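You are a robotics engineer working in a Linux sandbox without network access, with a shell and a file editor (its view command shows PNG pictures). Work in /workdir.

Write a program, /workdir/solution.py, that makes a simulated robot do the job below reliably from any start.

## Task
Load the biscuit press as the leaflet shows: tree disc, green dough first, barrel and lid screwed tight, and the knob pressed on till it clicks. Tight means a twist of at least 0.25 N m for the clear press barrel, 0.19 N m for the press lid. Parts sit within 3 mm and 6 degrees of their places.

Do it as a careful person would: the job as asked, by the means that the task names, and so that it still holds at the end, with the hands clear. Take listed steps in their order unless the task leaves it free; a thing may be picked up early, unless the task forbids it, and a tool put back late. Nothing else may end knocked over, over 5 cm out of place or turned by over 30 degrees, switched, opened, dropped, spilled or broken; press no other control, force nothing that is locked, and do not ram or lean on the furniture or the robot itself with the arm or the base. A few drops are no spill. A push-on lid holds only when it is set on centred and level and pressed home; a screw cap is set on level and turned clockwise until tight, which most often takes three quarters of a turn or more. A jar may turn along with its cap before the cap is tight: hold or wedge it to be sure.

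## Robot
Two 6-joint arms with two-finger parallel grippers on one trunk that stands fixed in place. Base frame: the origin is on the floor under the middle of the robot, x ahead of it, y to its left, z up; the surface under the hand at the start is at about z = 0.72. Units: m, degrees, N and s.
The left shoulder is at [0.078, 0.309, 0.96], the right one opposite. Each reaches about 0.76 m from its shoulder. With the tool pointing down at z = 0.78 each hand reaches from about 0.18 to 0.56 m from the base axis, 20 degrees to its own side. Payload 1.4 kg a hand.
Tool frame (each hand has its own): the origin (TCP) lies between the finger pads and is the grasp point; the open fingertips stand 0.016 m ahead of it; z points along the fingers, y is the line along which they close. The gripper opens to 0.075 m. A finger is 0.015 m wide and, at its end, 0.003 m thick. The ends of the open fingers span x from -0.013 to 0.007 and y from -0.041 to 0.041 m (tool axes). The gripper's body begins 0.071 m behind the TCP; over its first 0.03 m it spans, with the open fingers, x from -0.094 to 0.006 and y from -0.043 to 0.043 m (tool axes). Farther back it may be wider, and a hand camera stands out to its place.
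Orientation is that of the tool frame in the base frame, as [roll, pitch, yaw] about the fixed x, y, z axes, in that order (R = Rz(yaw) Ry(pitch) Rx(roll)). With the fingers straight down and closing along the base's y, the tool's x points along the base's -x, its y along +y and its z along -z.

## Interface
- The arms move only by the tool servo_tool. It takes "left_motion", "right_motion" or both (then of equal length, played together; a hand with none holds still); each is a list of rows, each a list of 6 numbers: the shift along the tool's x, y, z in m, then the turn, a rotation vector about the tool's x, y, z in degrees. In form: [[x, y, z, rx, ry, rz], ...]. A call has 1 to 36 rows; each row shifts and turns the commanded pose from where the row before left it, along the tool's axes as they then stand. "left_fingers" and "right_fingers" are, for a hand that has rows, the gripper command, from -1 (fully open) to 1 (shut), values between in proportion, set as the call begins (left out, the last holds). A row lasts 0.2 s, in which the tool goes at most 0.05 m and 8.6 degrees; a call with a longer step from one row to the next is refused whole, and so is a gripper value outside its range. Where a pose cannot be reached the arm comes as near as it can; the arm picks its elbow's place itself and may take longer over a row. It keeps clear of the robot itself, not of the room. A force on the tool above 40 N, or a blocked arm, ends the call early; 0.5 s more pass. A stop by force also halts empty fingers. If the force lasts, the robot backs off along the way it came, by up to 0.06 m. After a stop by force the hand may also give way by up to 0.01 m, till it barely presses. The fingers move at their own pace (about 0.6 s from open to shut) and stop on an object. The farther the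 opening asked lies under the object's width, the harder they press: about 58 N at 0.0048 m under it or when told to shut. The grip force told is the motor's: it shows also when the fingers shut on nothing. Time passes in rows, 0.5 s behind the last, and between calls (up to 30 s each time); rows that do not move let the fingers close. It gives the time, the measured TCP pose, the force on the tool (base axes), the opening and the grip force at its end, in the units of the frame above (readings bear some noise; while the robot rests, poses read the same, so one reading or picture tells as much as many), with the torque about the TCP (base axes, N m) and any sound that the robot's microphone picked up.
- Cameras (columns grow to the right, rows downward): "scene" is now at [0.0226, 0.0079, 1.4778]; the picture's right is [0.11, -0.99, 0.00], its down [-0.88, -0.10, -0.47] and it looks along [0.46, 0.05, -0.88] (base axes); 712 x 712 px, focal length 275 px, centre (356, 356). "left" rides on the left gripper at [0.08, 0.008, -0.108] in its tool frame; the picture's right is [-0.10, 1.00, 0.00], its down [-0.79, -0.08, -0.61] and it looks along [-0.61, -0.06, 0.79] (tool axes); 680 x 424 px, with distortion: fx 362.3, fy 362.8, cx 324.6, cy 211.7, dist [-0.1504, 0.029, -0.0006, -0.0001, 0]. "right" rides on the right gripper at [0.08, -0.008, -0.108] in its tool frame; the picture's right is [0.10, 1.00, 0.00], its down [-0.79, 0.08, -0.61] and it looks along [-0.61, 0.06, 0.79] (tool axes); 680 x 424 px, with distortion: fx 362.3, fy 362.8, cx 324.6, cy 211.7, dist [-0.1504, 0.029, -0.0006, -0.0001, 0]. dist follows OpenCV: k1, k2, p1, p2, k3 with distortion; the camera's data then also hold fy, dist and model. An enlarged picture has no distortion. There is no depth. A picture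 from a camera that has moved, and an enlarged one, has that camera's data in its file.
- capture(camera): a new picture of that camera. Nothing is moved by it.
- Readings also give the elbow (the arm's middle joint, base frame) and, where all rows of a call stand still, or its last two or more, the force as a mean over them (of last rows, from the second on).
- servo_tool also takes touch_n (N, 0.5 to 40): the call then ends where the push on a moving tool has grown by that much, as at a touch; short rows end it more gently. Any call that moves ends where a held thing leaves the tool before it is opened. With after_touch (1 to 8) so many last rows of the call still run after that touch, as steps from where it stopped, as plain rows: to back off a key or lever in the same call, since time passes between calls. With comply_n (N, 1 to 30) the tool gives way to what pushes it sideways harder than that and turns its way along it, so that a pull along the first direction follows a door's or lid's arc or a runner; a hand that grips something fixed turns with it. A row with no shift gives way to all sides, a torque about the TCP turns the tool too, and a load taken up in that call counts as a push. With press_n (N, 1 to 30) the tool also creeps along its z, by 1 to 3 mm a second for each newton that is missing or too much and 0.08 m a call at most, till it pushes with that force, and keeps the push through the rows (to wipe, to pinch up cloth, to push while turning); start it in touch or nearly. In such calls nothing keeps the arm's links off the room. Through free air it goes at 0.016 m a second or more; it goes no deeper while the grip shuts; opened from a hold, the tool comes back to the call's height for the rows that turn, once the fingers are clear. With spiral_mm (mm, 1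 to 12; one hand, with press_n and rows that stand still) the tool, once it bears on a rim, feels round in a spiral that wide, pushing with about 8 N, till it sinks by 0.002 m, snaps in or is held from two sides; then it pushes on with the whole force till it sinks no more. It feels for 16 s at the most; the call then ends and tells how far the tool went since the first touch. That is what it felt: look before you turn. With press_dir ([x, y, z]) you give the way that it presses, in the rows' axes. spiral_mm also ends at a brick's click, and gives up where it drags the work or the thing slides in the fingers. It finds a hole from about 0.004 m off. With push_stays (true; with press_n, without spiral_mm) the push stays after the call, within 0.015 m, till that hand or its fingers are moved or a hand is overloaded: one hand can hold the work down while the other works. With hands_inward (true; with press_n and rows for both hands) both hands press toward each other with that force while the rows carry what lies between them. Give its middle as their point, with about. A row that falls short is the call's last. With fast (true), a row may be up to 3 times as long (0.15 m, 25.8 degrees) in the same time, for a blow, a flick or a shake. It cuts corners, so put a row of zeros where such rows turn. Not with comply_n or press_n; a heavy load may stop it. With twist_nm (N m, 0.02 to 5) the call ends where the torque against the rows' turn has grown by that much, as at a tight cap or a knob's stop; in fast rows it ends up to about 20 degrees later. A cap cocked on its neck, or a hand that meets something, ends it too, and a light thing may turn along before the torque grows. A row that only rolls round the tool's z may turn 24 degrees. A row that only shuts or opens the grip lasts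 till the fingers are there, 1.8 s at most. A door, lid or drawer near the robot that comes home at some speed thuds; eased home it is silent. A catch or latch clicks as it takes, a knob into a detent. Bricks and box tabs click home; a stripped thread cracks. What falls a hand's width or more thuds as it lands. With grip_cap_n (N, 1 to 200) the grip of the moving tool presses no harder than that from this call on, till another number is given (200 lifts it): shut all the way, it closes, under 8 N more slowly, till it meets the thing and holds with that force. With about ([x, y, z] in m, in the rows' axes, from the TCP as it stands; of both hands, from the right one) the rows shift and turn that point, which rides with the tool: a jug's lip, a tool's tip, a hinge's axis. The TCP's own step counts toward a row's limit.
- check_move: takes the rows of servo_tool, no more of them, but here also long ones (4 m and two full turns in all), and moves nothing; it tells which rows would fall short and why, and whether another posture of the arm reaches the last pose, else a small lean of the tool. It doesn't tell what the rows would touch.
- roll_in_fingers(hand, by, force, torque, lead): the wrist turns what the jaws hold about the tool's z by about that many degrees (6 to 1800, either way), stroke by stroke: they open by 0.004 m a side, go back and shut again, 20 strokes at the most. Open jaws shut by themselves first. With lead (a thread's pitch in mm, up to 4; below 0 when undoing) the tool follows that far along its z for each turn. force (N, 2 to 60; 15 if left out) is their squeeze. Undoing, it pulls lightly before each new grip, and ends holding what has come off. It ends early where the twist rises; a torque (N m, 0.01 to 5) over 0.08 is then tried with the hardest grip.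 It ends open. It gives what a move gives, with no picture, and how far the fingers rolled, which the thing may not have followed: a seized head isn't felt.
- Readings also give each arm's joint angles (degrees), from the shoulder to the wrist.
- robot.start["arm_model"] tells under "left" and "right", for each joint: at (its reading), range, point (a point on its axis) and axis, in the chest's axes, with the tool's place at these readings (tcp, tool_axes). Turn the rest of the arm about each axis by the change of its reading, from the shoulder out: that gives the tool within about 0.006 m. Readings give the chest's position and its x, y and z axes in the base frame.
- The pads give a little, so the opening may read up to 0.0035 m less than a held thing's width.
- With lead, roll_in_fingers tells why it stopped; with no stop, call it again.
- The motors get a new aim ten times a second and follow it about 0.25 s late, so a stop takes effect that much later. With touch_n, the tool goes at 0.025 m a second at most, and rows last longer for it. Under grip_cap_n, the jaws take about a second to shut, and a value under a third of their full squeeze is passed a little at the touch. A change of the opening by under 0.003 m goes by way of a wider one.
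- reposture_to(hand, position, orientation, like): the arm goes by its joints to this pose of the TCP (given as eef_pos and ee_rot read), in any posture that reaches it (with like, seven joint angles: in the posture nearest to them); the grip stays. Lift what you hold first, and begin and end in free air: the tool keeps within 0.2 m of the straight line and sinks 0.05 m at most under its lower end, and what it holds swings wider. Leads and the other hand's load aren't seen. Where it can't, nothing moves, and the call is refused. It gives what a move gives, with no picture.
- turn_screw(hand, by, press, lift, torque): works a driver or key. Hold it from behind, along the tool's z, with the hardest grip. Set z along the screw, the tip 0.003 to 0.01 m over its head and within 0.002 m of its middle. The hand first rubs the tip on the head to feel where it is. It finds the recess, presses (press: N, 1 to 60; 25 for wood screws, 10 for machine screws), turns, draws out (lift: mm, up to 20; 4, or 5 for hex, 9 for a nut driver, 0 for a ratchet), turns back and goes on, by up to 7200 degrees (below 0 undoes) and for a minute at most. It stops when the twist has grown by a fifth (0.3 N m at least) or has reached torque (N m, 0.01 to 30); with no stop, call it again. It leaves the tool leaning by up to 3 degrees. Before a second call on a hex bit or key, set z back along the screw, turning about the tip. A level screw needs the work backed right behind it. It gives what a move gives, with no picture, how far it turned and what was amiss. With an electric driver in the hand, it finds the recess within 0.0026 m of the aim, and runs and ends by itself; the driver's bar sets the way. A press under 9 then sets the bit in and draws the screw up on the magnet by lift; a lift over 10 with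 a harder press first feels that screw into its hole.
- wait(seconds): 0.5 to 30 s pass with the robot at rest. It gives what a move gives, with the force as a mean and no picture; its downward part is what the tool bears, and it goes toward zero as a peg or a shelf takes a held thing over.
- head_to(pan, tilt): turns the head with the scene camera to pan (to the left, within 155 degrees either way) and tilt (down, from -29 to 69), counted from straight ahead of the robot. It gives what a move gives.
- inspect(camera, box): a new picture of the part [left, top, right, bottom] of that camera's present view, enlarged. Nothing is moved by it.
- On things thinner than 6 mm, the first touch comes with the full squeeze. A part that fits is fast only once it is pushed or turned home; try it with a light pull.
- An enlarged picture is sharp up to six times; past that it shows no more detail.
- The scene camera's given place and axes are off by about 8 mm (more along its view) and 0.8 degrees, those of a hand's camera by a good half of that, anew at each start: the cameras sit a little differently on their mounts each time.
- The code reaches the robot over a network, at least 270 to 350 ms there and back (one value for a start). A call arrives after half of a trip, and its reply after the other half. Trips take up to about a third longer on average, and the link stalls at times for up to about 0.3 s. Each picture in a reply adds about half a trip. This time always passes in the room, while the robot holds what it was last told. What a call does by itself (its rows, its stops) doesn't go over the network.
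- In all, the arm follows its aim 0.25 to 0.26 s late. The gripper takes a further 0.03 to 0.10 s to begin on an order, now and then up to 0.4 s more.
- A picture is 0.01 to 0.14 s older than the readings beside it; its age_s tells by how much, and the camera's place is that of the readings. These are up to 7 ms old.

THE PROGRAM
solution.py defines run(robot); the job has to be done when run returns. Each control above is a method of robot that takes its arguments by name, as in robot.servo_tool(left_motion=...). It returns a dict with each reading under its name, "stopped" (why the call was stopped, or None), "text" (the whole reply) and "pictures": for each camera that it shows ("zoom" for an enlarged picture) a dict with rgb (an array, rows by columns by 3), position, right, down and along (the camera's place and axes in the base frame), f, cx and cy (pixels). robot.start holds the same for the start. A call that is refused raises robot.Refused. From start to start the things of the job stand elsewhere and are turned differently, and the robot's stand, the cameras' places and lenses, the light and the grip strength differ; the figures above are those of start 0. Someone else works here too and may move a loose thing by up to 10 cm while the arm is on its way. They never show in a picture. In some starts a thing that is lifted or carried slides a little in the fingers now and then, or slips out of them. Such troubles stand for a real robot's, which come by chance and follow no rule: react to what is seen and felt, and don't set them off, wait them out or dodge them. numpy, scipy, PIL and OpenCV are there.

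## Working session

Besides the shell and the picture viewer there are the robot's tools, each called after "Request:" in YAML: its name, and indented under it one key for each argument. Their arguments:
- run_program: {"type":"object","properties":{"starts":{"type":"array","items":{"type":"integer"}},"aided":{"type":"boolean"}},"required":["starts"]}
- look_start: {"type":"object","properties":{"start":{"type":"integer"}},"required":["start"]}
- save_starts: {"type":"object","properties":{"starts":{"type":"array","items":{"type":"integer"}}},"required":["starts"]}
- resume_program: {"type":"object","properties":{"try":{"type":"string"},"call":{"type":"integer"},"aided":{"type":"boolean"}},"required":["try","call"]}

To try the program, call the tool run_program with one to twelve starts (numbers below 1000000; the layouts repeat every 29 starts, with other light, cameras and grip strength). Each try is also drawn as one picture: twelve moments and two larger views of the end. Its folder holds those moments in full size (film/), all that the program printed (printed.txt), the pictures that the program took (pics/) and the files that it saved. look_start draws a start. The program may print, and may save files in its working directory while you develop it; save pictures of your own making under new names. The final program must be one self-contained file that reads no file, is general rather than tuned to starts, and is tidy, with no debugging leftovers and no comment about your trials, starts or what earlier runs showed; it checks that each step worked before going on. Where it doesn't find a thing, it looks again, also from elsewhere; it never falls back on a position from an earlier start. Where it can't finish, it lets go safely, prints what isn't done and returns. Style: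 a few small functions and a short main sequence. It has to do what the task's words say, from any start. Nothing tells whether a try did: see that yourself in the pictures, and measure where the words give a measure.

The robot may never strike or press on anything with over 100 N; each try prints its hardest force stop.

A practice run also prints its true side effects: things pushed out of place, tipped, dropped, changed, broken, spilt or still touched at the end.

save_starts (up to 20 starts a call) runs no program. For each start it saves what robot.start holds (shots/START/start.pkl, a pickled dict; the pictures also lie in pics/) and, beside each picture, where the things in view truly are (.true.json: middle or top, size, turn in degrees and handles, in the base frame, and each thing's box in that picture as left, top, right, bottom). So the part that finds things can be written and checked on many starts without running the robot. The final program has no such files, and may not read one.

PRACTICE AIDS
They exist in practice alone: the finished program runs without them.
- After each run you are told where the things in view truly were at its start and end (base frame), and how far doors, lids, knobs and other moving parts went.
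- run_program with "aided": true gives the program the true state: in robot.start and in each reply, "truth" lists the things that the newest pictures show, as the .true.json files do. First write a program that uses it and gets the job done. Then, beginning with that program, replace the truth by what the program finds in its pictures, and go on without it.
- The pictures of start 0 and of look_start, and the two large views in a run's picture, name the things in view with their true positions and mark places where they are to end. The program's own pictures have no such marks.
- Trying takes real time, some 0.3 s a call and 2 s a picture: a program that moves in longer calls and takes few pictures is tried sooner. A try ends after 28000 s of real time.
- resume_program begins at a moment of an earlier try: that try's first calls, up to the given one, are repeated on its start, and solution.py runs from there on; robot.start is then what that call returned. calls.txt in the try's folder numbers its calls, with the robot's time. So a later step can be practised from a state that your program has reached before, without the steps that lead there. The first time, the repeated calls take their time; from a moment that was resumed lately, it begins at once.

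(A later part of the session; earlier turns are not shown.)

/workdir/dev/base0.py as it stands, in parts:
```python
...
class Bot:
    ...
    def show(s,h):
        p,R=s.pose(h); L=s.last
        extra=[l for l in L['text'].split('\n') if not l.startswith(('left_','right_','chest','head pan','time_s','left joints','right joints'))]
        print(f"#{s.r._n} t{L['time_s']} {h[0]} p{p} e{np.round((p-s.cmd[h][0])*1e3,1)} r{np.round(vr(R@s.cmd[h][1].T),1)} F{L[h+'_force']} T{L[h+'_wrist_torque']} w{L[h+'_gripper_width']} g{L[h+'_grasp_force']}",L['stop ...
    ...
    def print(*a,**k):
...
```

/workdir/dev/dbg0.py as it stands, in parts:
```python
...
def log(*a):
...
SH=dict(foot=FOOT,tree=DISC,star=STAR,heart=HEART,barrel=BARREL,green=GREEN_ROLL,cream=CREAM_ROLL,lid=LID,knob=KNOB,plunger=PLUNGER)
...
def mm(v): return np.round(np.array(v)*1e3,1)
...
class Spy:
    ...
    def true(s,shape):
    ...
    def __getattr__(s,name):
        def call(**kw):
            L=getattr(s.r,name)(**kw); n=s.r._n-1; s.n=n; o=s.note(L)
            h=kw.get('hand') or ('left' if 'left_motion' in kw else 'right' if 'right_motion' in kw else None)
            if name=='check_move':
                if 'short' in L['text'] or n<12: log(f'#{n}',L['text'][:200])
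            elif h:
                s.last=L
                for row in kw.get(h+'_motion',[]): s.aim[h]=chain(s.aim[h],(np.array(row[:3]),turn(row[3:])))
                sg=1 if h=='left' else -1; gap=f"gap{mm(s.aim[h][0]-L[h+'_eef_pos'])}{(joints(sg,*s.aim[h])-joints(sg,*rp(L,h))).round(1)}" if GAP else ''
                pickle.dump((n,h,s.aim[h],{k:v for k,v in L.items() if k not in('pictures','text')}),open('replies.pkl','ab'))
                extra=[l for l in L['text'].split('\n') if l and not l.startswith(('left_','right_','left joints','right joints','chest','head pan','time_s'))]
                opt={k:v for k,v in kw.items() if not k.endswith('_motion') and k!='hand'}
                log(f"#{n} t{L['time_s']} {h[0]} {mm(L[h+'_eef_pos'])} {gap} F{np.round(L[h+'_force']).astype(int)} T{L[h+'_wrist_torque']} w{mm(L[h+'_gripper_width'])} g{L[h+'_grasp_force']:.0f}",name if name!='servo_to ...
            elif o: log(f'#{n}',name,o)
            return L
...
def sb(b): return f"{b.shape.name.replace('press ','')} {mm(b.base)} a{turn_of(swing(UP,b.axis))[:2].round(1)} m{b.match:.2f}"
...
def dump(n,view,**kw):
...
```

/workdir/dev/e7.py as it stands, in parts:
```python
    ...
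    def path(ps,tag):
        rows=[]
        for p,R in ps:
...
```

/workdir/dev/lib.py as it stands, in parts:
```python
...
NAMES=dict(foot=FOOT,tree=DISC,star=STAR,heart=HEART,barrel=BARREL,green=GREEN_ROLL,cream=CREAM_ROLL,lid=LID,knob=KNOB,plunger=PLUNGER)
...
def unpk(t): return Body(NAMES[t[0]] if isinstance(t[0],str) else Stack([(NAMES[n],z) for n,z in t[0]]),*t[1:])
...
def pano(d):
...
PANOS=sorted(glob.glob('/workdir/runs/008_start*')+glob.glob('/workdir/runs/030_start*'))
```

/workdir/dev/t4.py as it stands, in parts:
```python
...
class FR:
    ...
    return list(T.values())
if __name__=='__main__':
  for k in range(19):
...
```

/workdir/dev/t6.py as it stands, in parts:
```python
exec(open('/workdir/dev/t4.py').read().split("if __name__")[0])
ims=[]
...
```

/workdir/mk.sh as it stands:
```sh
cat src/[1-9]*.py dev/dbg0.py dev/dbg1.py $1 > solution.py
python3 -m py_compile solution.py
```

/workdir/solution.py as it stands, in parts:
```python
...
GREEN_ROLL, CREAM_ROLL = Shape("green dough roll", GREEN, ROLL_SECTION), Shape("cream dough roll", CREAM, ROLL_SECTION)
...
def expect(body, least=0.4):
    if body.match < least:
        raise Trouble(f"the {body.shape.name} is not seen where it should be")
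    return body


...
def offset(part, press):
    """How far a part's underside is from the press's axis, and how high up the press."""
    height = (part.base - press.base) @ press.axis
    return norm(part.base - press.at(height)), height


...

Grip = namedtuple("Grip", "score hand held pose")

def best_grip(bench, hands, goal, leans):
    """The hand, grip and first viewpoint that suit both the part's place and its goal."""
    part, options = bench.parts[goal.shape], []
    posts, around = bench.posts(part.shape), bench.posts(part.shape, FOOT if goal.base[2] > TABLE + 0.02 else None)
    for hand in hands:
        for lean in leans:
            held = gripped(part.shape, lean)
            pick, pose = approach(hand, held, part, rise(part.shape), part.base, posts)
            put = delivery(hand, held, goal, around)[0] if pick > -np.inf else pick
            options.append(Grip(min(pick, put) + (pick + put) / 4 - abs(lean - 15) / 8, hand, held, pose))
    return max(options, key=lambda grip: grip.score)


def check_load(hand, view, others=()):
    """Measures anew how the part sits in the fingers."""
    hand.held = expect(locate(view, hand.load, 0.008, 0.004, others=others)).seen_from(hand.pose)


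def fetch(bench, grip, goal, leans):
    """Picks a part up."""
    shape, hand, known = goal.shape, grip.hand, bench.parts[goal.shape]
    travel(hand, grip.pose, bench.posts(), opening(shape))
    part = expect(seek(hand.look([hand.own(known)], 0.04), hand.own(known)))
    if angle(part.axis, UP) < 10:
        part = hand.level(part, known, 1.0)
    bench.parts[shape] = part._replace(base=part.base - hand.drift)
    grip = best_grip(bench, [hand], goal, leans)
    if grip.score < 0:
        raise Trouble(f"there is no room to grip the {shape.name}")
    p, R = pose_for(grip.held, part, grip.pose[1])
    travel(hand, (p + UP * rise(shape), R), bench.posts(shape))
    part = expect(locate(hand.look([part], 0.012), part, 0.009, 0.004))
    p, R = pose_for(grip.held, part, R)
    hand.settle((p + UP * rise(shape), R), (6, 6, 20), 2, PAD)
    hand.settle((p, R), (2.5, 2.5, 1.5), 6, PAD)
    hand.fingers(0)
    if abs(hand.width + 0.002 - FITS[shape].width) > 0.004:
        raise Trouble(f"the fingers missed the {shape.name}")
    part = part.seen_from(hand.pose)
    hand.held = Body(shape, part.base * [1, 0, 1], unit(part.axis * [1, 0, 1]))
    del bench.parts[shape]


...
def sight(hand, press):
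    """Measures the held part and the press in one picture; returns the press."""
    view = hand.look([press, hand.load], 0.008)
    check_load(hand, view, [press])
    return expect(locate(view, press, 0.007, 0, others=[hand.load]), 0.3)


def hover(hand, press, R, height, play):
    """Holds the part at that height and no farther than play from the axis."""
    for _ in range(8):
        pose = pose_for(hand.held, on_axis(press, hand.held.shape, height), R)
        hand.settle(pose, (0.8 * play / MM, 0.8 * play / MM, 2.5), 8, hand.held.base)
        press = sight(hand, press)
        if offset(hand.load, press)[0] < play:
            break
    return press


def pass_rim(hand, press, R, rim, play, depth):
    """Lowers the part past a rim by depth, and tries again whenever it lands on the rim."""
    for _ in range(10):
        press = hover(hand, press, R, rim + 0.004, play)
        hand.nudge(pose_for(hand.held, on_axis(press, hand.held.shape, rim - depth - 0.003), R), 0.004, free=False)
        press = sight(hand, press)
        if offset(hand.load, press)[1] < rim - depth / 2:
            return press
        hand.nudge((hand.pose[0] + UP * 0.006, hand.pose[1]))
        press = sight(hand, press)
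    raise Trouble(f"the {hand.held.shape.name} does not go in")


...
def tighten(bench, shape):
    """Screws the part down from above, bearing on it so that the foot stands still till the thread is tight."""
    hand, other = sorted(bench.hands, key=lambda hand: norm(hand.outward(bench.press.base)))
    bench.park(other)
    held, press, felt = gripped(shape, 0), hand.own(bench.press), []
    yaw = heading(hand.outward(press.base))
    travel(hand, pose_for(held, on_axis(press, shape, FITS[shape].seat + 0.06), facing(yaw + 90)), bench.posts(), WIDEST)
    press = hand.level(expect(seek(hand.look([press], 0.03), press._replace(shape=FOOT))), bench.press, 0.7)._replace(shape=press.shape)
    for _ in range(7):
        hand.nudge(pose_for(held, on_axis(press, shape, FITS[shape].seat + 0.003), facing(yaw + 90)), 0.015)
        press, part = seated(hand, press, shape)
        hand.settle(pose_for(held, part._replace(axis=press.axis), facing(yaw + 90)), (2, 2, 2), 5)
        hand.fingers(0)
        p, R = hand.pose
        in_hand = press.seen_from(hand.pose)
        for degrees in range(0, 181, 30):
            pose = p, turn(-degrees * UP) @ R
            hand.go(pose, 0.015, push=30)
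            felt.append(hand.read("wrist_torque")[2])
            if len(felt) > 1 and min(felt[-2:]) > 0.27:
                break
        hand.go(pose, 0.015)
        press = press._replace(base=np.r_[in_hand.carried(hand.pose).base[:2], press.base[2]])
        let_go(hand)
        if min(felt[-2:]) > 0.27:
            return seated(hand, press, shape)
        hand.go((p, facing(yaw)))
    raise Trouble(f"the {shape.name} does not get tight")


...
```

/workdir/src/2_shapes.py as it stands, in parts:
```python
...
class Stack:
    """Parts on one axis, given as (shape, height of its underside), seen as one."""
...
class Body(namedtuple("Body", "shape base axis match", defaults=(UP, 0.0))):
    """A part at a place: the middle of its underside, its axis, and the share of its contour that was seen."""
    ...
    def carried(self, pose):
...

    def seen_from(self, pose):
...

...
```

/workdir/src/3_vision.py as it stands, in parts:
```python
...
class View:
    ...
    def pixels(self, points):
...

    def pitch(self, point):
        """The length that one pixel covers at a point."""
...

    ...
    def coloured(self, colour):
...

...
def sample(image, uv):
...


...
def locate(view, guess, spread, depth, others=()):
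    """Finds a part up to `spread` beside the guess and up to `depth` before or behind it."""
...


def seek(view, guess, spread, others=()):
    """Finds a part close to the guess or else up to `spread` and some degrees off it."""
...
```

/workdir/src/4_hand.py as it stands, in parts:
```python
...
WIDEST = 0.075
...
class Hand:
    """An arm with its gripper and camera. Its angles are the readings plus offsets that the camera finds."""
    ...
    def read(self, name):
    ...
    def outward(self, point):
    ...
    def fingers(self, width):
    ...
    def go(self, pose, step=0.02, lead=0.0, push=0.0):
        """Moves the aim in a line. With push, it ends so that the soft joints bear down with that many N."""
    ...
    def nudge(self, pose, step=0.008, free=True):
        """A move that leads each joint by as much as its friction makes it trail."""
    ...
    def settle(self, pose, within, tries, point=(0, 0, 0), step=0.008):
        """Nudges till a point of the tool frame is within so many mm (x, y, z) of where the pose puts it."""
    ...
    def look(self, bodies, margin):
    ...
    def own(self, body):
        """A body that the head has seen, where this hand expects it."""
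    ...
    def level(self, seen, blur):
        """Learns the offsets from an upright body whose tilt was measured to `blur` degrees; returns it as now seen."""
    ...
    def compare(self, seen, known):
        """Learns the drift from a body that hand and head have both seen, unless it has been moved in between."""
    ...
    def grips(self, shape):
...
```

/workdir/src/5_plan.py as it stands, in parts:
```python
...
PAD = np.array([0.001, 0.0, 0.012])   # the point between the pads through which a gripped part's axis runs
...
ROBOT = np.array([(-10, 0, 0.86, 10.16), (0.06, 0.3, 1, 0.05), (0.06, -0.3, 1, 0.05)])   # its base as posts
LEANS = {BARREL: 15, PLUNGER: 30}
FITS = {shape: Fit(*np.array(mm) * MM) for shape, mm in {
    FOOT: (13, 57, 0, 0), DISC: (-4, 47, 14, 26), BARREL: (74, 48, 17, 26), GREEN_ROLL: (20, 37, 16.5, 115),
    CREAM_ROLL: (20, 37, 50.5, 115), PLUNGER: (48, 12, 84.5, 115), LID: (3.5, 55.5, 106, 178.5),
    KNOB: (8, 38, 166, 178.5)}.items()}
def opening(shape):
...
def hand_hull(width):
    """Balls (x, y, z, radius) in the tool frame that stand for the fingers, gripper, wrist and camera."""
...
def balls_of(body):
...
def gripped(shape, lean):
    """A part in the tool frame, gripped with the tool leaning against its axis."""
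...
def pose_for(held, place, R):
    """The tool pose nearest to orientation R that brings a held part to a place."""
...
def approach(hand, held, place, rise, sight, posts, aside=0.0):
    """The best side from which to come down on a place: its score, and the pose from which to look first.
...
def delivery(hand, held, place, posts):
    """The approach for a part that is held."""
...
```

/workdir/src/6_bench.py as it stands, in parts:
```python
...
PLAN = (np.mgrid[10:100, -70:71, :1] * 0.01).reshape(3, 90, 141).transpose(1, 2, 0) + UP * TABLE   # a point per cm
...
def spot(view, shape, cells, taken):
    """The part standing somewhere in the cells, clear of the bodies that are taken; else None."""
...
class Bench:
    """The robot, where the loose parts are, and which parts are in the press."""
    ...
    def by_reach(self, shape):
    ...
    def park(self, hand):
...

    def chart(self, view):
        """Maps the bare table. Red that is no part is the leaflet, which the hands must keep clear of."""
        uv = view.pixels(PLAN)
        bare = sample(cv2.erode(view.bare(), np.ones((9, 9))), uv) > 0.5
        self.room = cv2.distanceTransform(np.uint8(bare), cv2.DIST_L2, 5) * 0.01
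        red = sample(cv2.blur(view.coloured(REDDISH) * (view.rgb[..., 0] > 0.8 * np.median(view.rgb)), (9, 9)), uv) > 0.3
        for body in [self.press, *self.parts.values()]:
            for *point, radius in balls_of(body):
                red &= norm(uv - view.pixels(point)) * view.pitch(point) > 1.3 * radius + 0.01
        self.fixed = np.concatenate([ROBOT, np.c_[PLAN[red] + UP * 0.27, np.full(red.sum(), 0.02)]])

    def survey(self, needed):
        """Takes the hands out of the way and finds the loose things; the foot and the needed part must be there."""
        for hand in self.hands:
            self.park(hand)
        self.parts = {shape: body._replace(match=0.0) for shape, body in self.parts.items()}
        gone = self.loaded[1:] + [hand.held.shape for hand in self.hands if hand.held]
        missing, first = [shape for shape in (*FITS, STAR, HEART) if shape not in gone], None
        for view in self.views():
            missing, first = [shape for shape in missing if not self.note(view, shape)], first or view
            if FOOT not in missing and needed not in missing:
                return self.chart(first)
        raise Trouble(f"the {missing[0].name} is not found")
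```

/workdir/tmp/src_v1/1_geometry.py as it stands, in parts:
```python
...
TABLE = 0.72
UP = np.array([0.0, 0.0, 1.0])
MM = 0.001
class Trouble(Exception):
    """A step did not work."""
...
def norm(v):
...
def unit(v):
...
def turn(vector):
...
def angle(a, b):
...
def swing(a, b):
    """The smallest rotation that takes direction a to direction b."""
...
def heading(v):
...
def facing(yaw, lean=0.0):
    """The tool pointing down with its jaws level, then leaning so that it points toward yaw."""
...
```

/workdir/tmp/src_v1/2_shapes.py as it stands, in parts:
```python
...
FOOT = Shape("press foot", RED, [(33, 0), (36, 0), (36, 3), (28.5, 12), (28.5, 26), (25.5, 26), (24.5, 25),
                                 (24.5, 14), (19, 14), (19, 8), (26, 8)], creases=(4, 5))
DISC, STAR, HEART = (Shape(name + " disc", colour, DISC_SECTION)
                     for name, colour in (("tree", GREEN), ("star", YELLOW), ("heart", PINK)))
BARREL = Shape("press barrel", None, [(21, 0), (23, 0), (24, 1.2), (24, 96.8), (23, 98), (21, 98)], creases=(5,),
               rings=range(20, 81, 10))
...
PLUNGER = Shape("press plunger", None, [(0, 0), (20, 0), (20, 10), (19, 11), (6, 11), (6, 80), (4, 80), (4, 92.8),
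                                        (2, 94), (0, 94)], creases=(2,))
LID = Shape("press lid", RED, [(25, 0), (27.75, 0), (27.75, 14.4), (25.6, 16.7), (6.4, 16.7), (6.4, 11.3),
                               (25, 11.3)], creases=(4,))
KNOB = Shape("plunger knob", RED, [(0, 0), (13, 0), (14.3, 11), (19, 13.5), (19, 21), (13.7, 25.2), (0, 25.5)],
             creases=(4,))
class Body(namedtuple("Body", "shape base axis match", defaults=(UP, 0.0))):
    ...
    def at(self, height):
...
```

View /workdir/tmp/m.png

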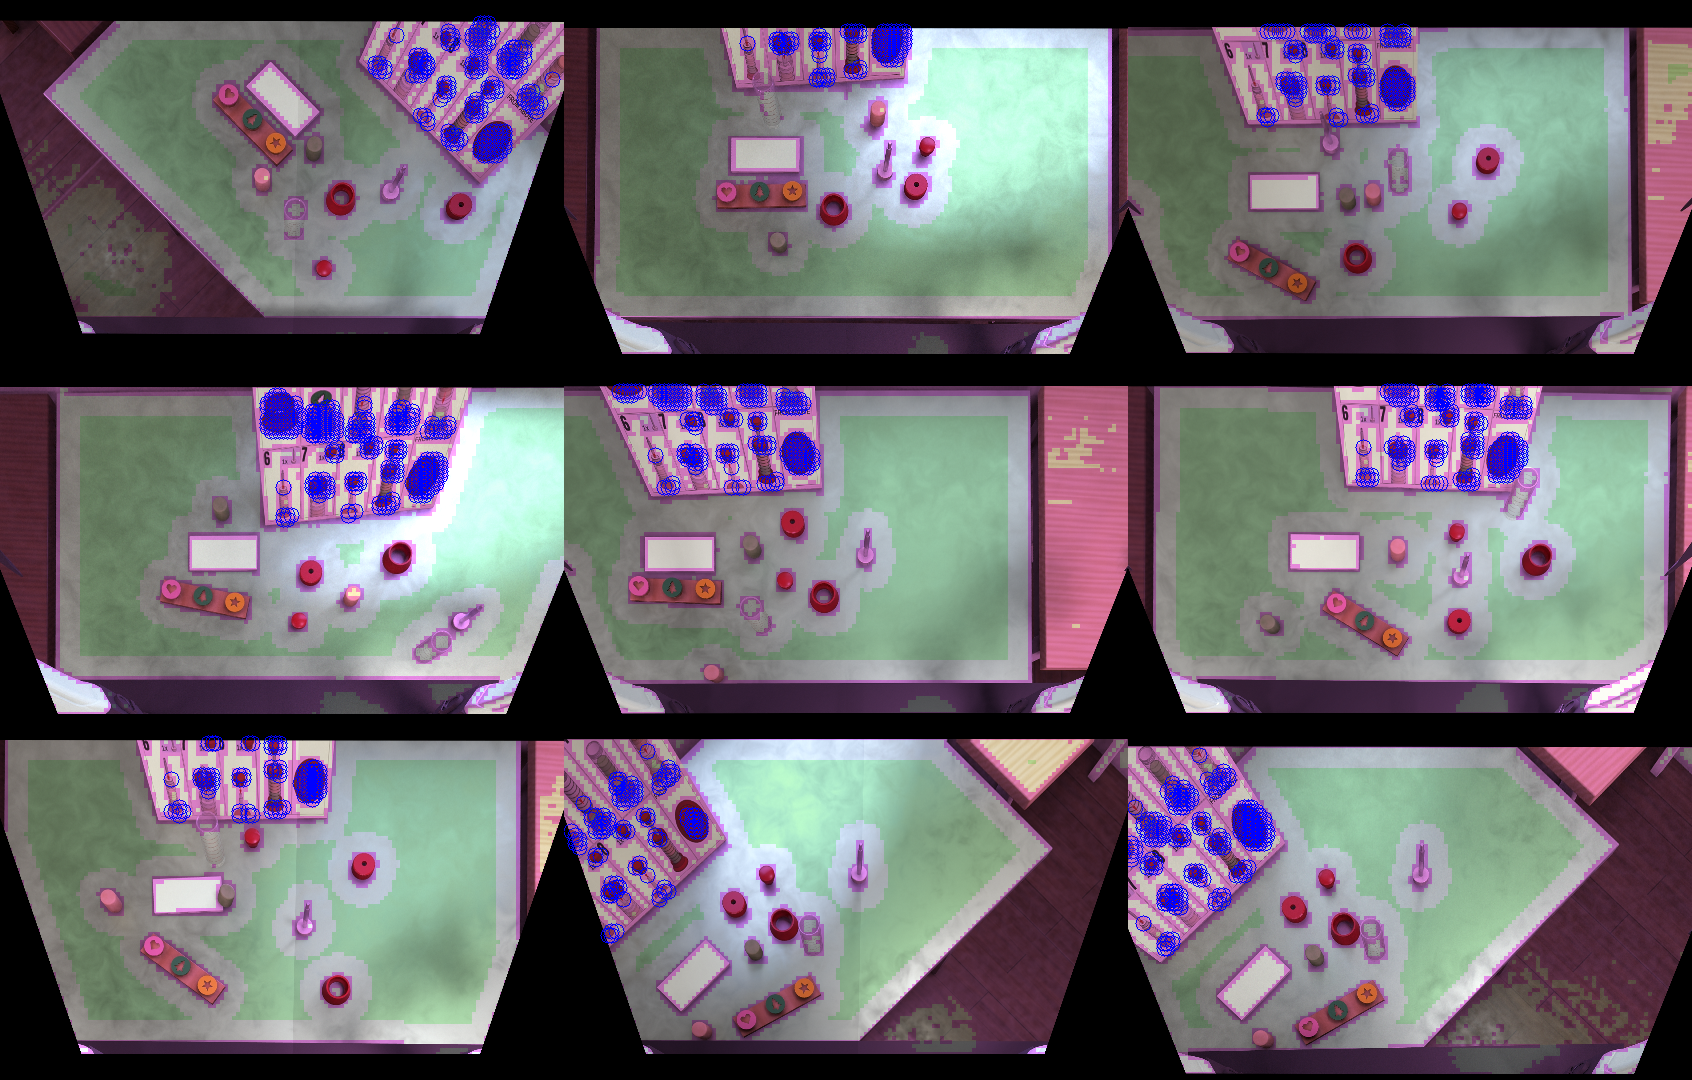

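```bash
cd /workdir; python3 - <<'E'
p='src/6_bench.py'; s=open(p).read()
a=s.index('    def chart('); b=s.index('    def survey(')
s=s[:a]+'''    def chart(self, view):
        """Maps the room on the table. Red that is no part is on the leaflet, which the hands must keep clear of."""
        uv, known = view.pixels(PLAN), False
        for *point, radius in np.concatenate([balls_of(body) for body in (self.press, *self.parts.values())]):
            known |= norm(uv - view.pixels(point)) * view.pitch(point) < 1.3 * radius + 0.01
        bare = known | (sample(cv2.erode(view.bare(), np.ones((9, 9))), uv) > 0.5)
        self.room = cv2.distanceTransform(np.uint8(bare), cv2.DIST_L2, 5) * 0.01
        red = view.coloured(REDDISH) * (view.rgb[..., 0] > 0.6 * np.median(view.rgb))
        red = ~known & (sample(cv2.blur(red, (9, 9)), uv) > 0.3)
        front = PLAN[red & (red.cumsum(0) == 1)]
        self.fixed = np.concatenate([ROBOT, np.c_[front + UP * 0.27, np.full(len(front), 0.02)]])

'''+s[b:].rstrip()+'''

    def free_spot(self, shape):
        """A place for a part, with room around it and in easy reach of the hands that will need it."""
        near = [hand for hand in self.hands if shape is FOOT or hand.held or hand is self.by_reach(shape)[0]]
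        spots, bare, posts = PLAN[22:40].reshape(-1, 3), self.room[22:40].ravel(), self.posts(shape)
        room = (norm(spots[:, None, :2] - posts[:, :2]) - posts[:, 3]).min(1)
        far = abs(np.array([norm(hand.outward(spots)) for hand in hands]) - 0.35)
        score = np.minimum(room, 0.08) + np.minimum(room, 0.13) / 3 + 9 * np.minimum(bare, shape.radius + 0.025)
        return spots[np.argmax(score - np.maximum(far.max(0), 0.04) / 3 - np.maximum(far.min(0), 0.06) * 2)]


'''
s=s.replace('''    def free_spot(self, shape):
        """A place for a part, with room around it and in easy reach of the hands that will need it."""
        near = [hand for hand in self.hands if shape is FOOT or hand.held or hand is self.by_reach(shape)[0]]
''','''    def free_spot(self, shape, hand):
        """A place with room around it, where that hand can stand a part and from where it can get to the press."""
        hands = self.hands if shape is FOOT or norm(hand.outward(self.press.base)) > 0.47 else [hand]
''')
open(p,'w').write(s)
E
cat > src/7_job.py <<'E'
# ---------------------------------------------------------------- picking up and setting down

Grip = namedtuple("Grip", "score hand held pose")


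def find(view, guess, spread, others=()):
    body = seek(view, guess, spread, others)
    if body.match < 0.42:
        raise Trouble(f"the {body.shape.name} is not seen where it should be")
    return body


def rise(shape):
    return shape.height - FITS[shape].tips + 0.018


def best_grip(bench, hands, goal):
    """The hand, grip and first viewpoint that suit both the part's place and its goal."""
    part, on_press, options = bench.parts[goal.shape], goal.base[2] > TABLE + 0.015, []
    posts, around = bench.posts(part.shape), bench.posts(part.shape, FOOT if on_press else None)
    for hand in hands:
        for lean in range(0, LEANS.get(part.shape, 45) + 1, 5) if on_press else range(-30, 66, 5):
            held = gripped(part.shape, lean)
            pick, pose = approach(hand, held, part, rise(part.shape), part.base, posts)
            put = delivery(hand, held, goal, around)[0] if pick > -np.inf else pick
            options.append(Grip(min(pick, put) + (pick + put) / 4 - abs(lean - 15) / 8, hand, held, pose))
    return max(options, key=lambda grip: grip.score)


def check_load(hand, view, others=()):
    """Measures anew how the part sits in the fingers."""
    hand.held = find(view, hand.load, 0.02, others).seen_from(hand.pose)


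def come_to_part(bench, grip):
    """Goes to where the hand sees the part, and returns the part as that hand sees it."""
    hand, known = grip.hand, bench.parts[grip.held.shape]
    travel(hand, grip.pose, bench.posts(), opening(known.shape))
    spread = 0.03 + hand.unsure
    part = find(hand.look([hand.own(known)], spread), hand.own(known), spread)
    if angle(part.axis, UP) < 10:
        part = hand.level(part, 1.0)
    hand.compare(part, known)
    bench.parts[known.shape] = known._replace(axis=part.axis)
    return part


def fetch(bench, grip, goal):
    """Picks a part up."""
    shape, hand, part = goal.shape, grip.hand, come_to_part(bench, grip)
    grip = best_grip(bench, [hand], goal)
    if grip.score < 0:
        raise Trouble(f"there is no room to grip the {shape.name}")
    p, R = pose_for(grip.held, part, grip.pose[1])
    travel(hand, (p + UP * rise(shape), R), bench.posts(shape))
    part = find(hand.look([part], 0.012), part, 0.02)
    p, R = pose_for(grip.held, part, R)
    hand.settle((p + UP * rise(shape), R), (6, 6, 20), 2, PAD)
    hand.settle((p, R), (2.5, 2.5, 1.5), 6, PAD)
    hand.fingers(0)
    if not hand.grips(shape):
        raise Trouble(f"the fingers missed the {shape.name}")
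    part = part.seen_from(hand.pose)
    hand.held = Body(shape, part.base * [1, 0, 1], unit(part.axis * [1, 0, 1]))
    del bench.parts[shape]


def let_go(hand):
    hand.go(hand.pose)
    hand.fingers(WIDEST)
    if hand.grips(hand.held.shape):
        hand.fingers(0)
        raise Trouble("the fingers have no room to open")
    hand.held = None


def set_down(bench, hand):
    """Stands the part that a hand holds on a free spot."""
    goal = Body(hand.held.shape, bench.free_spot(hand.held.shape, hand))
    p, R = pose_for(hand.held, hand.own(goal), delivery(hand, hand.held, goal, bench.posts())[1][1])
    travel(hand, (p + UP * 0.025, R), bench.posts())
    check_load(hand, hand.look([hand.load], 0.01))
    p, R = pose_for(hand.held, hand.own(goal), R)
    hand.nudge((p - UP * 0.005, R), free=False)
    let_go(hand)
    bench.parts[goal.shape] = goal


def move(bench, shape):
    """Stands the part on a free spot; if it cannot be gripped, first what stands in its way. Tells which it was."""
    place = bench.parts[shape].base
    loose = [body for body in bench.parts.values() if body.shape in FITS and body.shape not in (shape, FOOT, DISC)]
    for other in [shape] + [body.shape for body in sorted(loose, key=lambda b: norm(b.base - place) - b.shape.height)]:
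        goals = {hand: Body(other, bench.free_spot(other, hand)) for hand in bench.hands}
        grip = max((best_grip(bench, [hand], goal) for hand, goal in goals.items()), key=lambda grip: grip.score)
        if grip.score > 0:
            fetch(bench, grip, goals[grip.hand])
            set_down(bench, grip.hand)
            return other
    raise Trouble(f"there is no room to grip the {shape.name}")


# ---------------------------------------------------------------- at the press

RIMS = {DISC: [], BARREL: [(26, 1.3, 4)], GREEN_ROLL: [(115, 1.8, 6)], CREAM_ROLL: [(115, 1.8, 6)],
        PLUNGER: [(115, 1.0, 8)], LID: [(167, 1.8, 6), (153, 1.0, 8), (115, 1.5, 4)], KNOB: [(178.5, 1.2, 4)]}


def on_axis(press, shape, height):
    return Body(shape, press.at(height), press.axis)


def offset(part, press):
    """How far a part's underside is from the press's axis, and how high up the press."""
    height = (part.base - press.base) @ press.axis
    return norm(part.base - press.at(height)), height


def come_to_press(bench, hand, pose):
    """Goes to a pose from which the hand sees the whole press, and returns the press as that hand sees it."""
    travel(hand, pose, bench.posts())
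    press, load = hand.own(bench.press), [hand.load] if hand.held else []
    view = hand.look([press, *load], 0.02 + hand.unsure)
    if hand.held:
        check_load(hand, view)
    foot = seek(view, press._replace(shape=FOOT), 0.035 + hand.unsure, load)
    press = hand.level(find(view, foot._replace(shape=press.shape), 0.02, load), 0.5)
    hand.compare(press, bench.press)
    return press


def sight(hand, press):
    """Measures the held part and the press in one picture; returns the press."""
    view = hand.look([press, hand.load], 0.008)
    check_load(hand, view, [press])
    return find(view, press, 0.02, [hand.load])


def hover(hand, press, R, height, play):
    """Holds the part at that height and no farther than play from the axis."""
    for _ in range(8):
        pose = pose_for(hand.held, on_axis(press, hand.held.shape, height), R)
        hand.settle(pose, (0.8 * play / MM, 0.8 * play / MM, 2.5), 8, hand.held.base)
        press = sight(hand, press)
        if offset(hand.load, press)[0] < play:
            break
    return press


def pass_rim(hand, press, R, rim, play, depth):
    """Lowers the part past a rim by depth, and tries again whenever it lands on the rim."""
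    for _ in range(10):
        press = hover(hand, press, R, rim + 0.004, play)
        hand.nudge(pose_for(hand.held, on_axis(press, hand.held.shape, rim - depth - 0.003), R), 0.004, free=False)
        press = sight(hand, press)
        if offset(hand.load, press)[1] < rim - depth / 2:
            return press
        hand.nudge((hand.pose[0] + UP * 0.006, hand.pose[1]))
        press = sight(hand, press)
    raise Trouble(f"the {hand.held.shape.name} does not go in")


def click(hand):
    p, R = hand.pose
    for push in (10, 20, 30):
        hand.go((p - UP * 0.008, R), 0.01, push=push)
        if "snap" in hand.reply["text"] or "click" in hand.reply["text"]:
            return
    raise Trouble("the knob does not click")


def put_in(bench, hand):
    shape = hand.held.shape
    pose = delivery(hand, hand.held, on_axis(bench.press, shape, FITS[shape].mouth), bench.posts(FOOT))[1]
    press, R = come_to_press(bench, hand, pose), pose[1]
    hand.nudge(pose_for(hand.held, on_axis(press, shape, FITS[shape].mouth + 0.018), R), 0.015)
    press = sight(hand, press)
    for rim in RIMS[shape]:
        press = pass_rim(hand, press, R, *np.array(rim) * MM)
    if shape is DISC:
        tips = (hand_hull(0)[:6, :3] - hand.held.base) @ hand.held.axis
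        press = hover(hand, press, R, FITS[DISC].mouth + 0.005 - tips.min(), MM)
    if shape is PLUNGER:
        hand.nudge(pose_for(hand.held, on_axis(press, shape, FITS[shape].seat + 0.002), R), free=False)
    if shape is KNOB:
        click(hand)
    let_go(hand)
    bench.loaded.append(shape)
    return seated(hand, press, shape)


def seated(hand, press, shape):
    press = press._replace(shape=Stack([part for part in press.shape.parts if part[0] is not shape]))
    part = on_axis(press, shape, FITS[shape].seat)
    view = hand.look([press, part], 0.01)
    press = seek(view, press, 0.02, [part])
    part = locate(view, on_axis(press, shape, FITS[shape].seat), 0.008, 0.004, [press])
    return press, part


def stroke(hand, push, felt):
    """Grips and turns half a turn clockwise, bearing down; tells whether the twist showed the thread tight."""
    hand.fingers(0)
    (p, R), tight = hand.pose, False
    for degrees in range(0, 181, 30):
        pose = p, turn(-degrees * UP) @ R
        hand.go(pose, 0.015, push=push)
        felt += [hand.read("wrist_torque")[2]] if degrees else []
        tight = len(felt) > 1 and min(felt[-2:]) > 0.3
        if tight:
            break
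    hand.go(pose, 0.015)
    return tight


def tighten(bench, shape):
    """Screws the part down from above, bearing on it so that the foot stands still till the thread is tight."""
    hand, held, felt = bench.by_reach(FOOT)[0], gripped(shape, 0), []
    R = facing(heading(hand.outward(bench.press.base)) + 90)
    press = come_to_press(bench, hand, pose_for(held, on_axis(hand.own(bench.press), shape, FITS[shape].seat + 0.07), R))
    for _ in range(7):
        hand.nudge(pose_for(held, on_axis(press, shape, FITS[shape].seat + 0.003), R), 0.015)
        press, part = seated(hand, press, shape)
        hand.settle(pose_for(held, part._replace(axis=press.axis), R), (2, 2, 2), 5)
        start = hand.pose
        tight = stroke(hand, 30 if shape is BARREL else 26, felt)
        press = press._replace(base=np.r_[press.seen_from(start).carried(hand.pose).base[:2], press.base[2]])
        hand.held = held
        let_go(hand)
        if tight:
            return seated(hand, press, shape)
        hand.go((start[0], turn(-90 * UP) @ R))
    raise Trouble(f"the {shape.name} does not get tight")


# ---------------------------------------------------------------- the job

def set_out(bench, shape):
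    return move(bench, shape) is shape


def load(bench, shape):
    goal, hand = on_axis(bench.press, shape, FITS[shape].mouth), bench.holder
    if hand and (hand.held.shape is not shape or delivery(hand, hand.held, goal, bench.posts(FOOT))[0] < 0
                 or angle(hand.held.axis, -UP) > LEANS.get(shape, 45) + 12):
        return set_down(bench, hand)
    if not hand:
        grip = best_grip(bench, bench.hands, goal)
        if grip.score < 0:
            move(bench, shape)
            return False
        fetch(bench, grip, goal)
    return put_in(bench, bench.holder)


def persist(bench, step, shape):
    """Looks at the table and works on a step till it is done; tells whether it got done."""
    for _ in range(10):
        try:
            bench.survey(shape)
            if step(bench, shape):
                return True
        except (Trouble, bench.robot.Refused) as trouble:
            print(f"{step.__name__} {shape.name}: {trouble}")
    return False


def run(robot):
    bench = Bench(robot)
    steps = [(set_out, FOOT), (load, DISC), (load, BARREL), (tighten, BARREL), (load, GREEN_ROLL), (load, CREAM_ROLL),
             (load, PLUNGER), (load, LID), (tighten, LID), (load, KNOB)]
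    while steps and persist(bench, *steps[0]):
        del steps[0]
    for hand in bench.hands:
        bench.park(hand)
    print("not done: " + ", ".join(f"{step.__name__} {shape.name}" for step, shape in steps) if steps else "done")
E
cat > dev/t8.py <<'E'
exec(open('/workdir/dev/t4.py').read().split("if __name__")[0])
def fetch(bench,grip,goal):
    global o; o+=f" | {goal.shape.name.replace('press ','').replace('plunger k','k')[:3]} {grip.hand.side[0]}{angle(grip.held.axis,-UP):.0f} s{grip.score:.0f}"+(f' ->{(goal.base[:2]*100).round().astype(int)}' if goal.base[2]<.73 else '')
    grip.hand.held=grip.held; del bench.parts[goal.shape]; grip.hand.unsure=0
travel=check_load=Hand.nudge=Hand.look=Bench.park=lambda *a,**k:None
def tighten(*a): return True
def let_go(h): h.held=None
def put_in(b,h): b.loaded.append(h.held.shape); h.held=None; return True
_s=Bench.survey
def survey(b,n):
    if b.room is None:
        f=f'/workdir/tmp/sv_{os.path.basename(d)}.pkl'; b.views=lambda:[v]
        if os.path.exists(f): b.parts={NAMES[t[0]]:unpk(t) for t in pickle.load(open(f,'rb'))}; b.chart(v)
        else: _s(b,n); pickle.dump([([k for k in NAMES if NAMES[k] is s][0],*x[1:]) for s,x in b.parts.items()],open(f,'wb'))
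Bench.survey=survey; FR.Refused=KeyboardInterrupt
seen=set()
for d in PANOS[int(sys.argv[1])::int(sys.argv[2])]:
    k=int(d.split('start')[1])%29; v,tr=pano(d)
    if 'pano' in str(os.listdir(d)): v.rgb[:,712:]*=np.median(v.rgb[:,708:712].mean(1)/v.rgb[:,712:716].mean(1),0)
    o=''; t0=time.time(); run(FR(k)); print(k,o,round(time.time()-t0,1))
E
(python3 dev/t8.py 0 2 > tmp/a.txt & python3 dev/t8.py 1 2 > tmp/b.txt; wait); cat tmp/a.txt tmp/b.txt | grep -v "^done" | uniq
```

```text
0  | foo l15 s59 ->[32  0] | tre l15 s57 | bar l35 s53 ->[32 47] | bar l15 s59 | gre l20 s57 | cre l15 s59 | plu r15 s59 | lid r30 s55 | kno l45 s46 8.2
12  | foo r15 s59 ->[32 -2] | tre l15 s56 | bar r15 s59 | gre l30 s57 | cre r40 s46 | plu l15 s58 | lid l20 s56 | kno l15 s59 8.7
14  | foo l20 s58 ->[32  0] | tre l15 s58 | bar r35 s54 ->[ 32 -50] | bar r15 s59 | gre l45 s54 | cre r45 s54 | plu r15 s59 | lid r15 s57 | kno r15 s59 6.5
16  | foo r15 s59 ->[32  0] | tre l15 s57 | bar l15 s59 | gre l15 s59 | cre l25 s49 ->[32 14] | cre l15 s59 | plu r20 s59 | lid l25 s55 | kno l15 s59 10.7
4  | foo r15 s53 ->[32  0] | tre l45 s42 | bar l15 s59 | gre r35 s57 | cre l20 s58 | plu r15 s59 | lid r15 s57 | kno r30 s55 8.7
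7  | foo r15 s59 ->[ 32 -16] | tre r15 s58 | bar r35 s52 ->[ 36 -32] | bar r15 s59 | gre r5 s57 | cre r30 s56 | plu r15 s59 | lid r15 s55 | kno r15 s59 8.2
2  | foo l15 s59 ->[32  0] | tre l15 s57 | bar l45 s51 ->[32 47] | bar l15 s59 | gre l15 s59 | plu r25 s58 ->[ 32 -59] | cre r50 s46 ->[ 34 -44] | cre r15 s59 | plu r15 s59 | lid r15 s56 | kno r30 s57 7.7
5  | foo l35 s54 ->[32 -8] | tre l15 s56 | bar r15 s59 | gre r0 s55 | cre l15 s59 | plu r15 s59 | lid r15 s57 | kno r20 s59 8.0
10  | foo r15 s56 ->[32  2] | tre l15 s56 | bar r0 s57 | gre l30 s57 | cre r15 s59 | plu r15 s59 | lid r15 s57 | kno r45 s49 8.3
15  | foo l0 s53 ->[32 -5] | tre l10 s57 | bar l15 s59 | gre l15 s59 | cre l25 s48 ->[37 24] | cre l15 s59 | plu r40 s55 ->[ 42 -19] | plu r15 s59 | lid l15 s57 | kno l20 s58 8.7
18  | foo r15 s56 ->[36 -2] | tre r15 s57 | bar r30 s57 ->[ 32 -59] | bar r10 s58 | gre l10 s58 | cre l20 s58 | plu r15 s59 | lid l15 s56 | kno r20 s58 8.8
1  | foo r15 s59 ->[32  4] | tre l15 s57 | bar r25 s57 ->[ 32 -50] | bar r15 s59 | gre l40 s53 | cre l45 s54 | plu l15 s59 | lid l15 s56 | kno l25 s57 9.0
13  | foo l15 s59 ->[35  1] | tre l15 s58 | bar r35 s55 ->[ 32 -50] | bar r15 s59 | gre l30 s57 | cre r25 s58 | plu r15 s59 | lid l0 s48 | kno r15 s59 9.0
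15  | foo l0 s53 ->[32 -5] | tre l15 s57 | bar l15 s59 | gre l15 s59 | cre l30 s50 ->[39 23] | cre l15 s59 | plu r40 s55 ->[ 42 -19] | plu r15 s59 | lid l15 s57 | kno l25 s58 10.2
17  | foo l15 s59 ->[ 32 -11] | tre r15 s58 | bar r15 s59 | gre l20 s58 | cre l15 s59 | plu r30 s56 | lid r15 s57 | kno l20 s58 9.3
6  | foo r5 s56 ->[32 -7] | tre l25 s56 | bar r15 s59 | gre l45 s50 | cre l20 s58 | plu r45 s51 ->[ 32 -50] | plu r15 s59 | lid r15 s57 | kno r20 s58 7.8
9  | foo r15 s59 ->[32  0] | tre l15 s58 | bar l30 s56 ->[32 47] | bar l15 s59 | gre l35 s51 | cre l45 s46 | plu r20 s58 | lid l15 s56 | kno l15 s59 7.5
3  | foo l15 s59 ->[32  0] | tre l15 s58 | bar l25 s58 ->[32 57] | bar l15 s59 | gre l15 s57 | cre l15 s59 | plu l30 s41 | lid r20 s56 | kno r15 s59 8.9
8  | foo r15 s58 ->[32 12] | tre l15 s56 | bar r15 s50 | gre r30 s56 | cre l15 s59 | plu r20 s58 | lid r35 s54 | kno r25 s58 7.4
11  | foo r20 s56 ->[32  0] | tre l15 s58 | bar r15 s59 | gre l40 s55 | cre l20 s58 | plu r40 s56 ->[ 32 -59] | plu r15 s59 | lid r15 s57 | kno l15 s56 7.6
16  | foo r15 s59 ->[32  0] | tre l15 s57 | bar l15 s59 | gre l15 s59 | cre l30 s49 ->[32 59] | cre l15 s59 | plu r20 s59 | lid l25 s55 | kno l15 s59 9.2
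```

```bash
cd /workdir; python3 - <<'E'
p='src/6_bench.py'; s=open(p).read()
s=s.replace('PLAN[22:40].reshape(-1, 3), self.room[22:40].ravel()','PLAN[22:40, 30:-30].reshape(-1, 3), self.room[22:40, 30:-30].ravel()')
s=s.replace('''        return spots[np.argmax(score - np.maximum(far.max(0), 0.04) / 3 - np.maximum(far.min(0), 0.06) * 2)]''','''        effort = np.maximum(far.max(0), 0.04) / 3 + np.maximum(far.min(0), 0.06) * 2 + abs(spots[:, 1]) / 50
        return spots[np.argmax(score - effort)]''')
open(p,'w').write(s)
E
cat > dev/dbg1.py <<'E'

# ---- debugging wrappers
GAP=False
def _wrap(name,show):
    f=globals()[name]
    def g(*a,**k):
        r=f(*a,**k); show(r,*a,**k); return r
    g.__name__=name; globals()[name]=g
def _enter(name,txt=lambda *a,**k:''):
    f=globals()[name]
    def g(*a,**k):
        log('==',name,txt(*a,**k))
        return f(*a,**k)
    g.__name__=name; globals()[name]=g
def print(*a): log('!!',*a); builtins.print(*a)
def pk(b): return ([k for k,v in SH.items() if v is b.shape][0] if not isinstance(b.shape,Stack) else [(pk(Body(s,0))[0],z) for s,z in b.shape.parts],b.base,b.axis,b.match)
def _rec(r,view,guess,others,args):
    log(f'   see@{SPY.n}',sb(r),'d',mm(r.base-guess.base))
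    view.rec=getattr(view,'rec',[])+[dict(guess=pk(guess),found=pk(r),others=[pk(o) for o in others],args=args)]
    dump(SPY.n,view,rec=view.rec)
_wrap('seek',lambda r,view,guess,spread,others=():_rec(r,view,guess,others,spread))
def _rel(part,press):
    b=part.seen_from((press.base,swing(UP,press.axis))); return f'{mm(b.base)} tilt {angle(b.axis,UP):.1f}'
_wrap('sight',lambda r,hand,*a:log('   OFF',_rel(hand.load,r)))
_wrap('seated',lambda r,*a:log('   SEAT',_rel(r[1],r[0]),round(r[1].match,2)))
_wrap('best_grip',lambda r,*a:log('   GRIP',r.hand.side[0],round(angle(r.held.axis,-UP)),f's{r.score:.0f}'))
_wrap('stroke',lambda r,hand,push,felt:log('   FELT',np.round(np.array(felt)*100).astype(int)) if r else 0)
_enter('fetch',lambda b,g,goal,*a:goal.shape.name); _enter('tighten'); _enter('set_down')
_enter('put_in'); _enter('pass_rim',lambda h,p,R,*a:mm(a))
_chart=Bench.chart
def chart(self,view):
    _chart(self,view); o=''
    for s,b in self.parts.items():
        n=pk(b)[0]; e=b.middle-SPY.true(s).middle if n in SPY.truth else np.zeros(3)
        o+=f' {n}{b.match*100:.0f}'+(f'!!{mm(e)}' if norm(e)>.04 else '')
    log(f'   survey@{SPY.n}',o); dump(SPY.n,view,rec=[dict(found=pk(b)) for b in self.parts.values()])
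Bench.chart=chart
_cmp=Hand.compare
def compare(self,seen,known):
    log('   drift',mm(self.drift),'->',mm(seen.base-known.base),'offs',self.offsets.round(1)); _cmp(self,seen,known)
Hand.compare=compare
_run=run
def run(robot):
    global SPY
    import time; SPY=Spy(robot); t0=time.time(); _run(SPY); log('real',round(time.time()-t0),'cpu',round(time.process_time()))
E
cat > sm.sh <<'E'
for d in runs/$1*; do echo $d; grep -E "^==|GRIP|OFF|SEAT|FELT|!!|^real" $d/log.txt | tr '\n' ';' | sed 's/  */ /g; s/== fetch/\n==/g; s/OFF //g; s/ tilt / t/g; s/== pass_rim \[\([0-9]*\)[^]]*\]/RIM\1/g; s/== put_in ;//g; s/press //g; s/ dough roll//g'; echo; done
E
sh mk.sh
```

```text
(no output)
```

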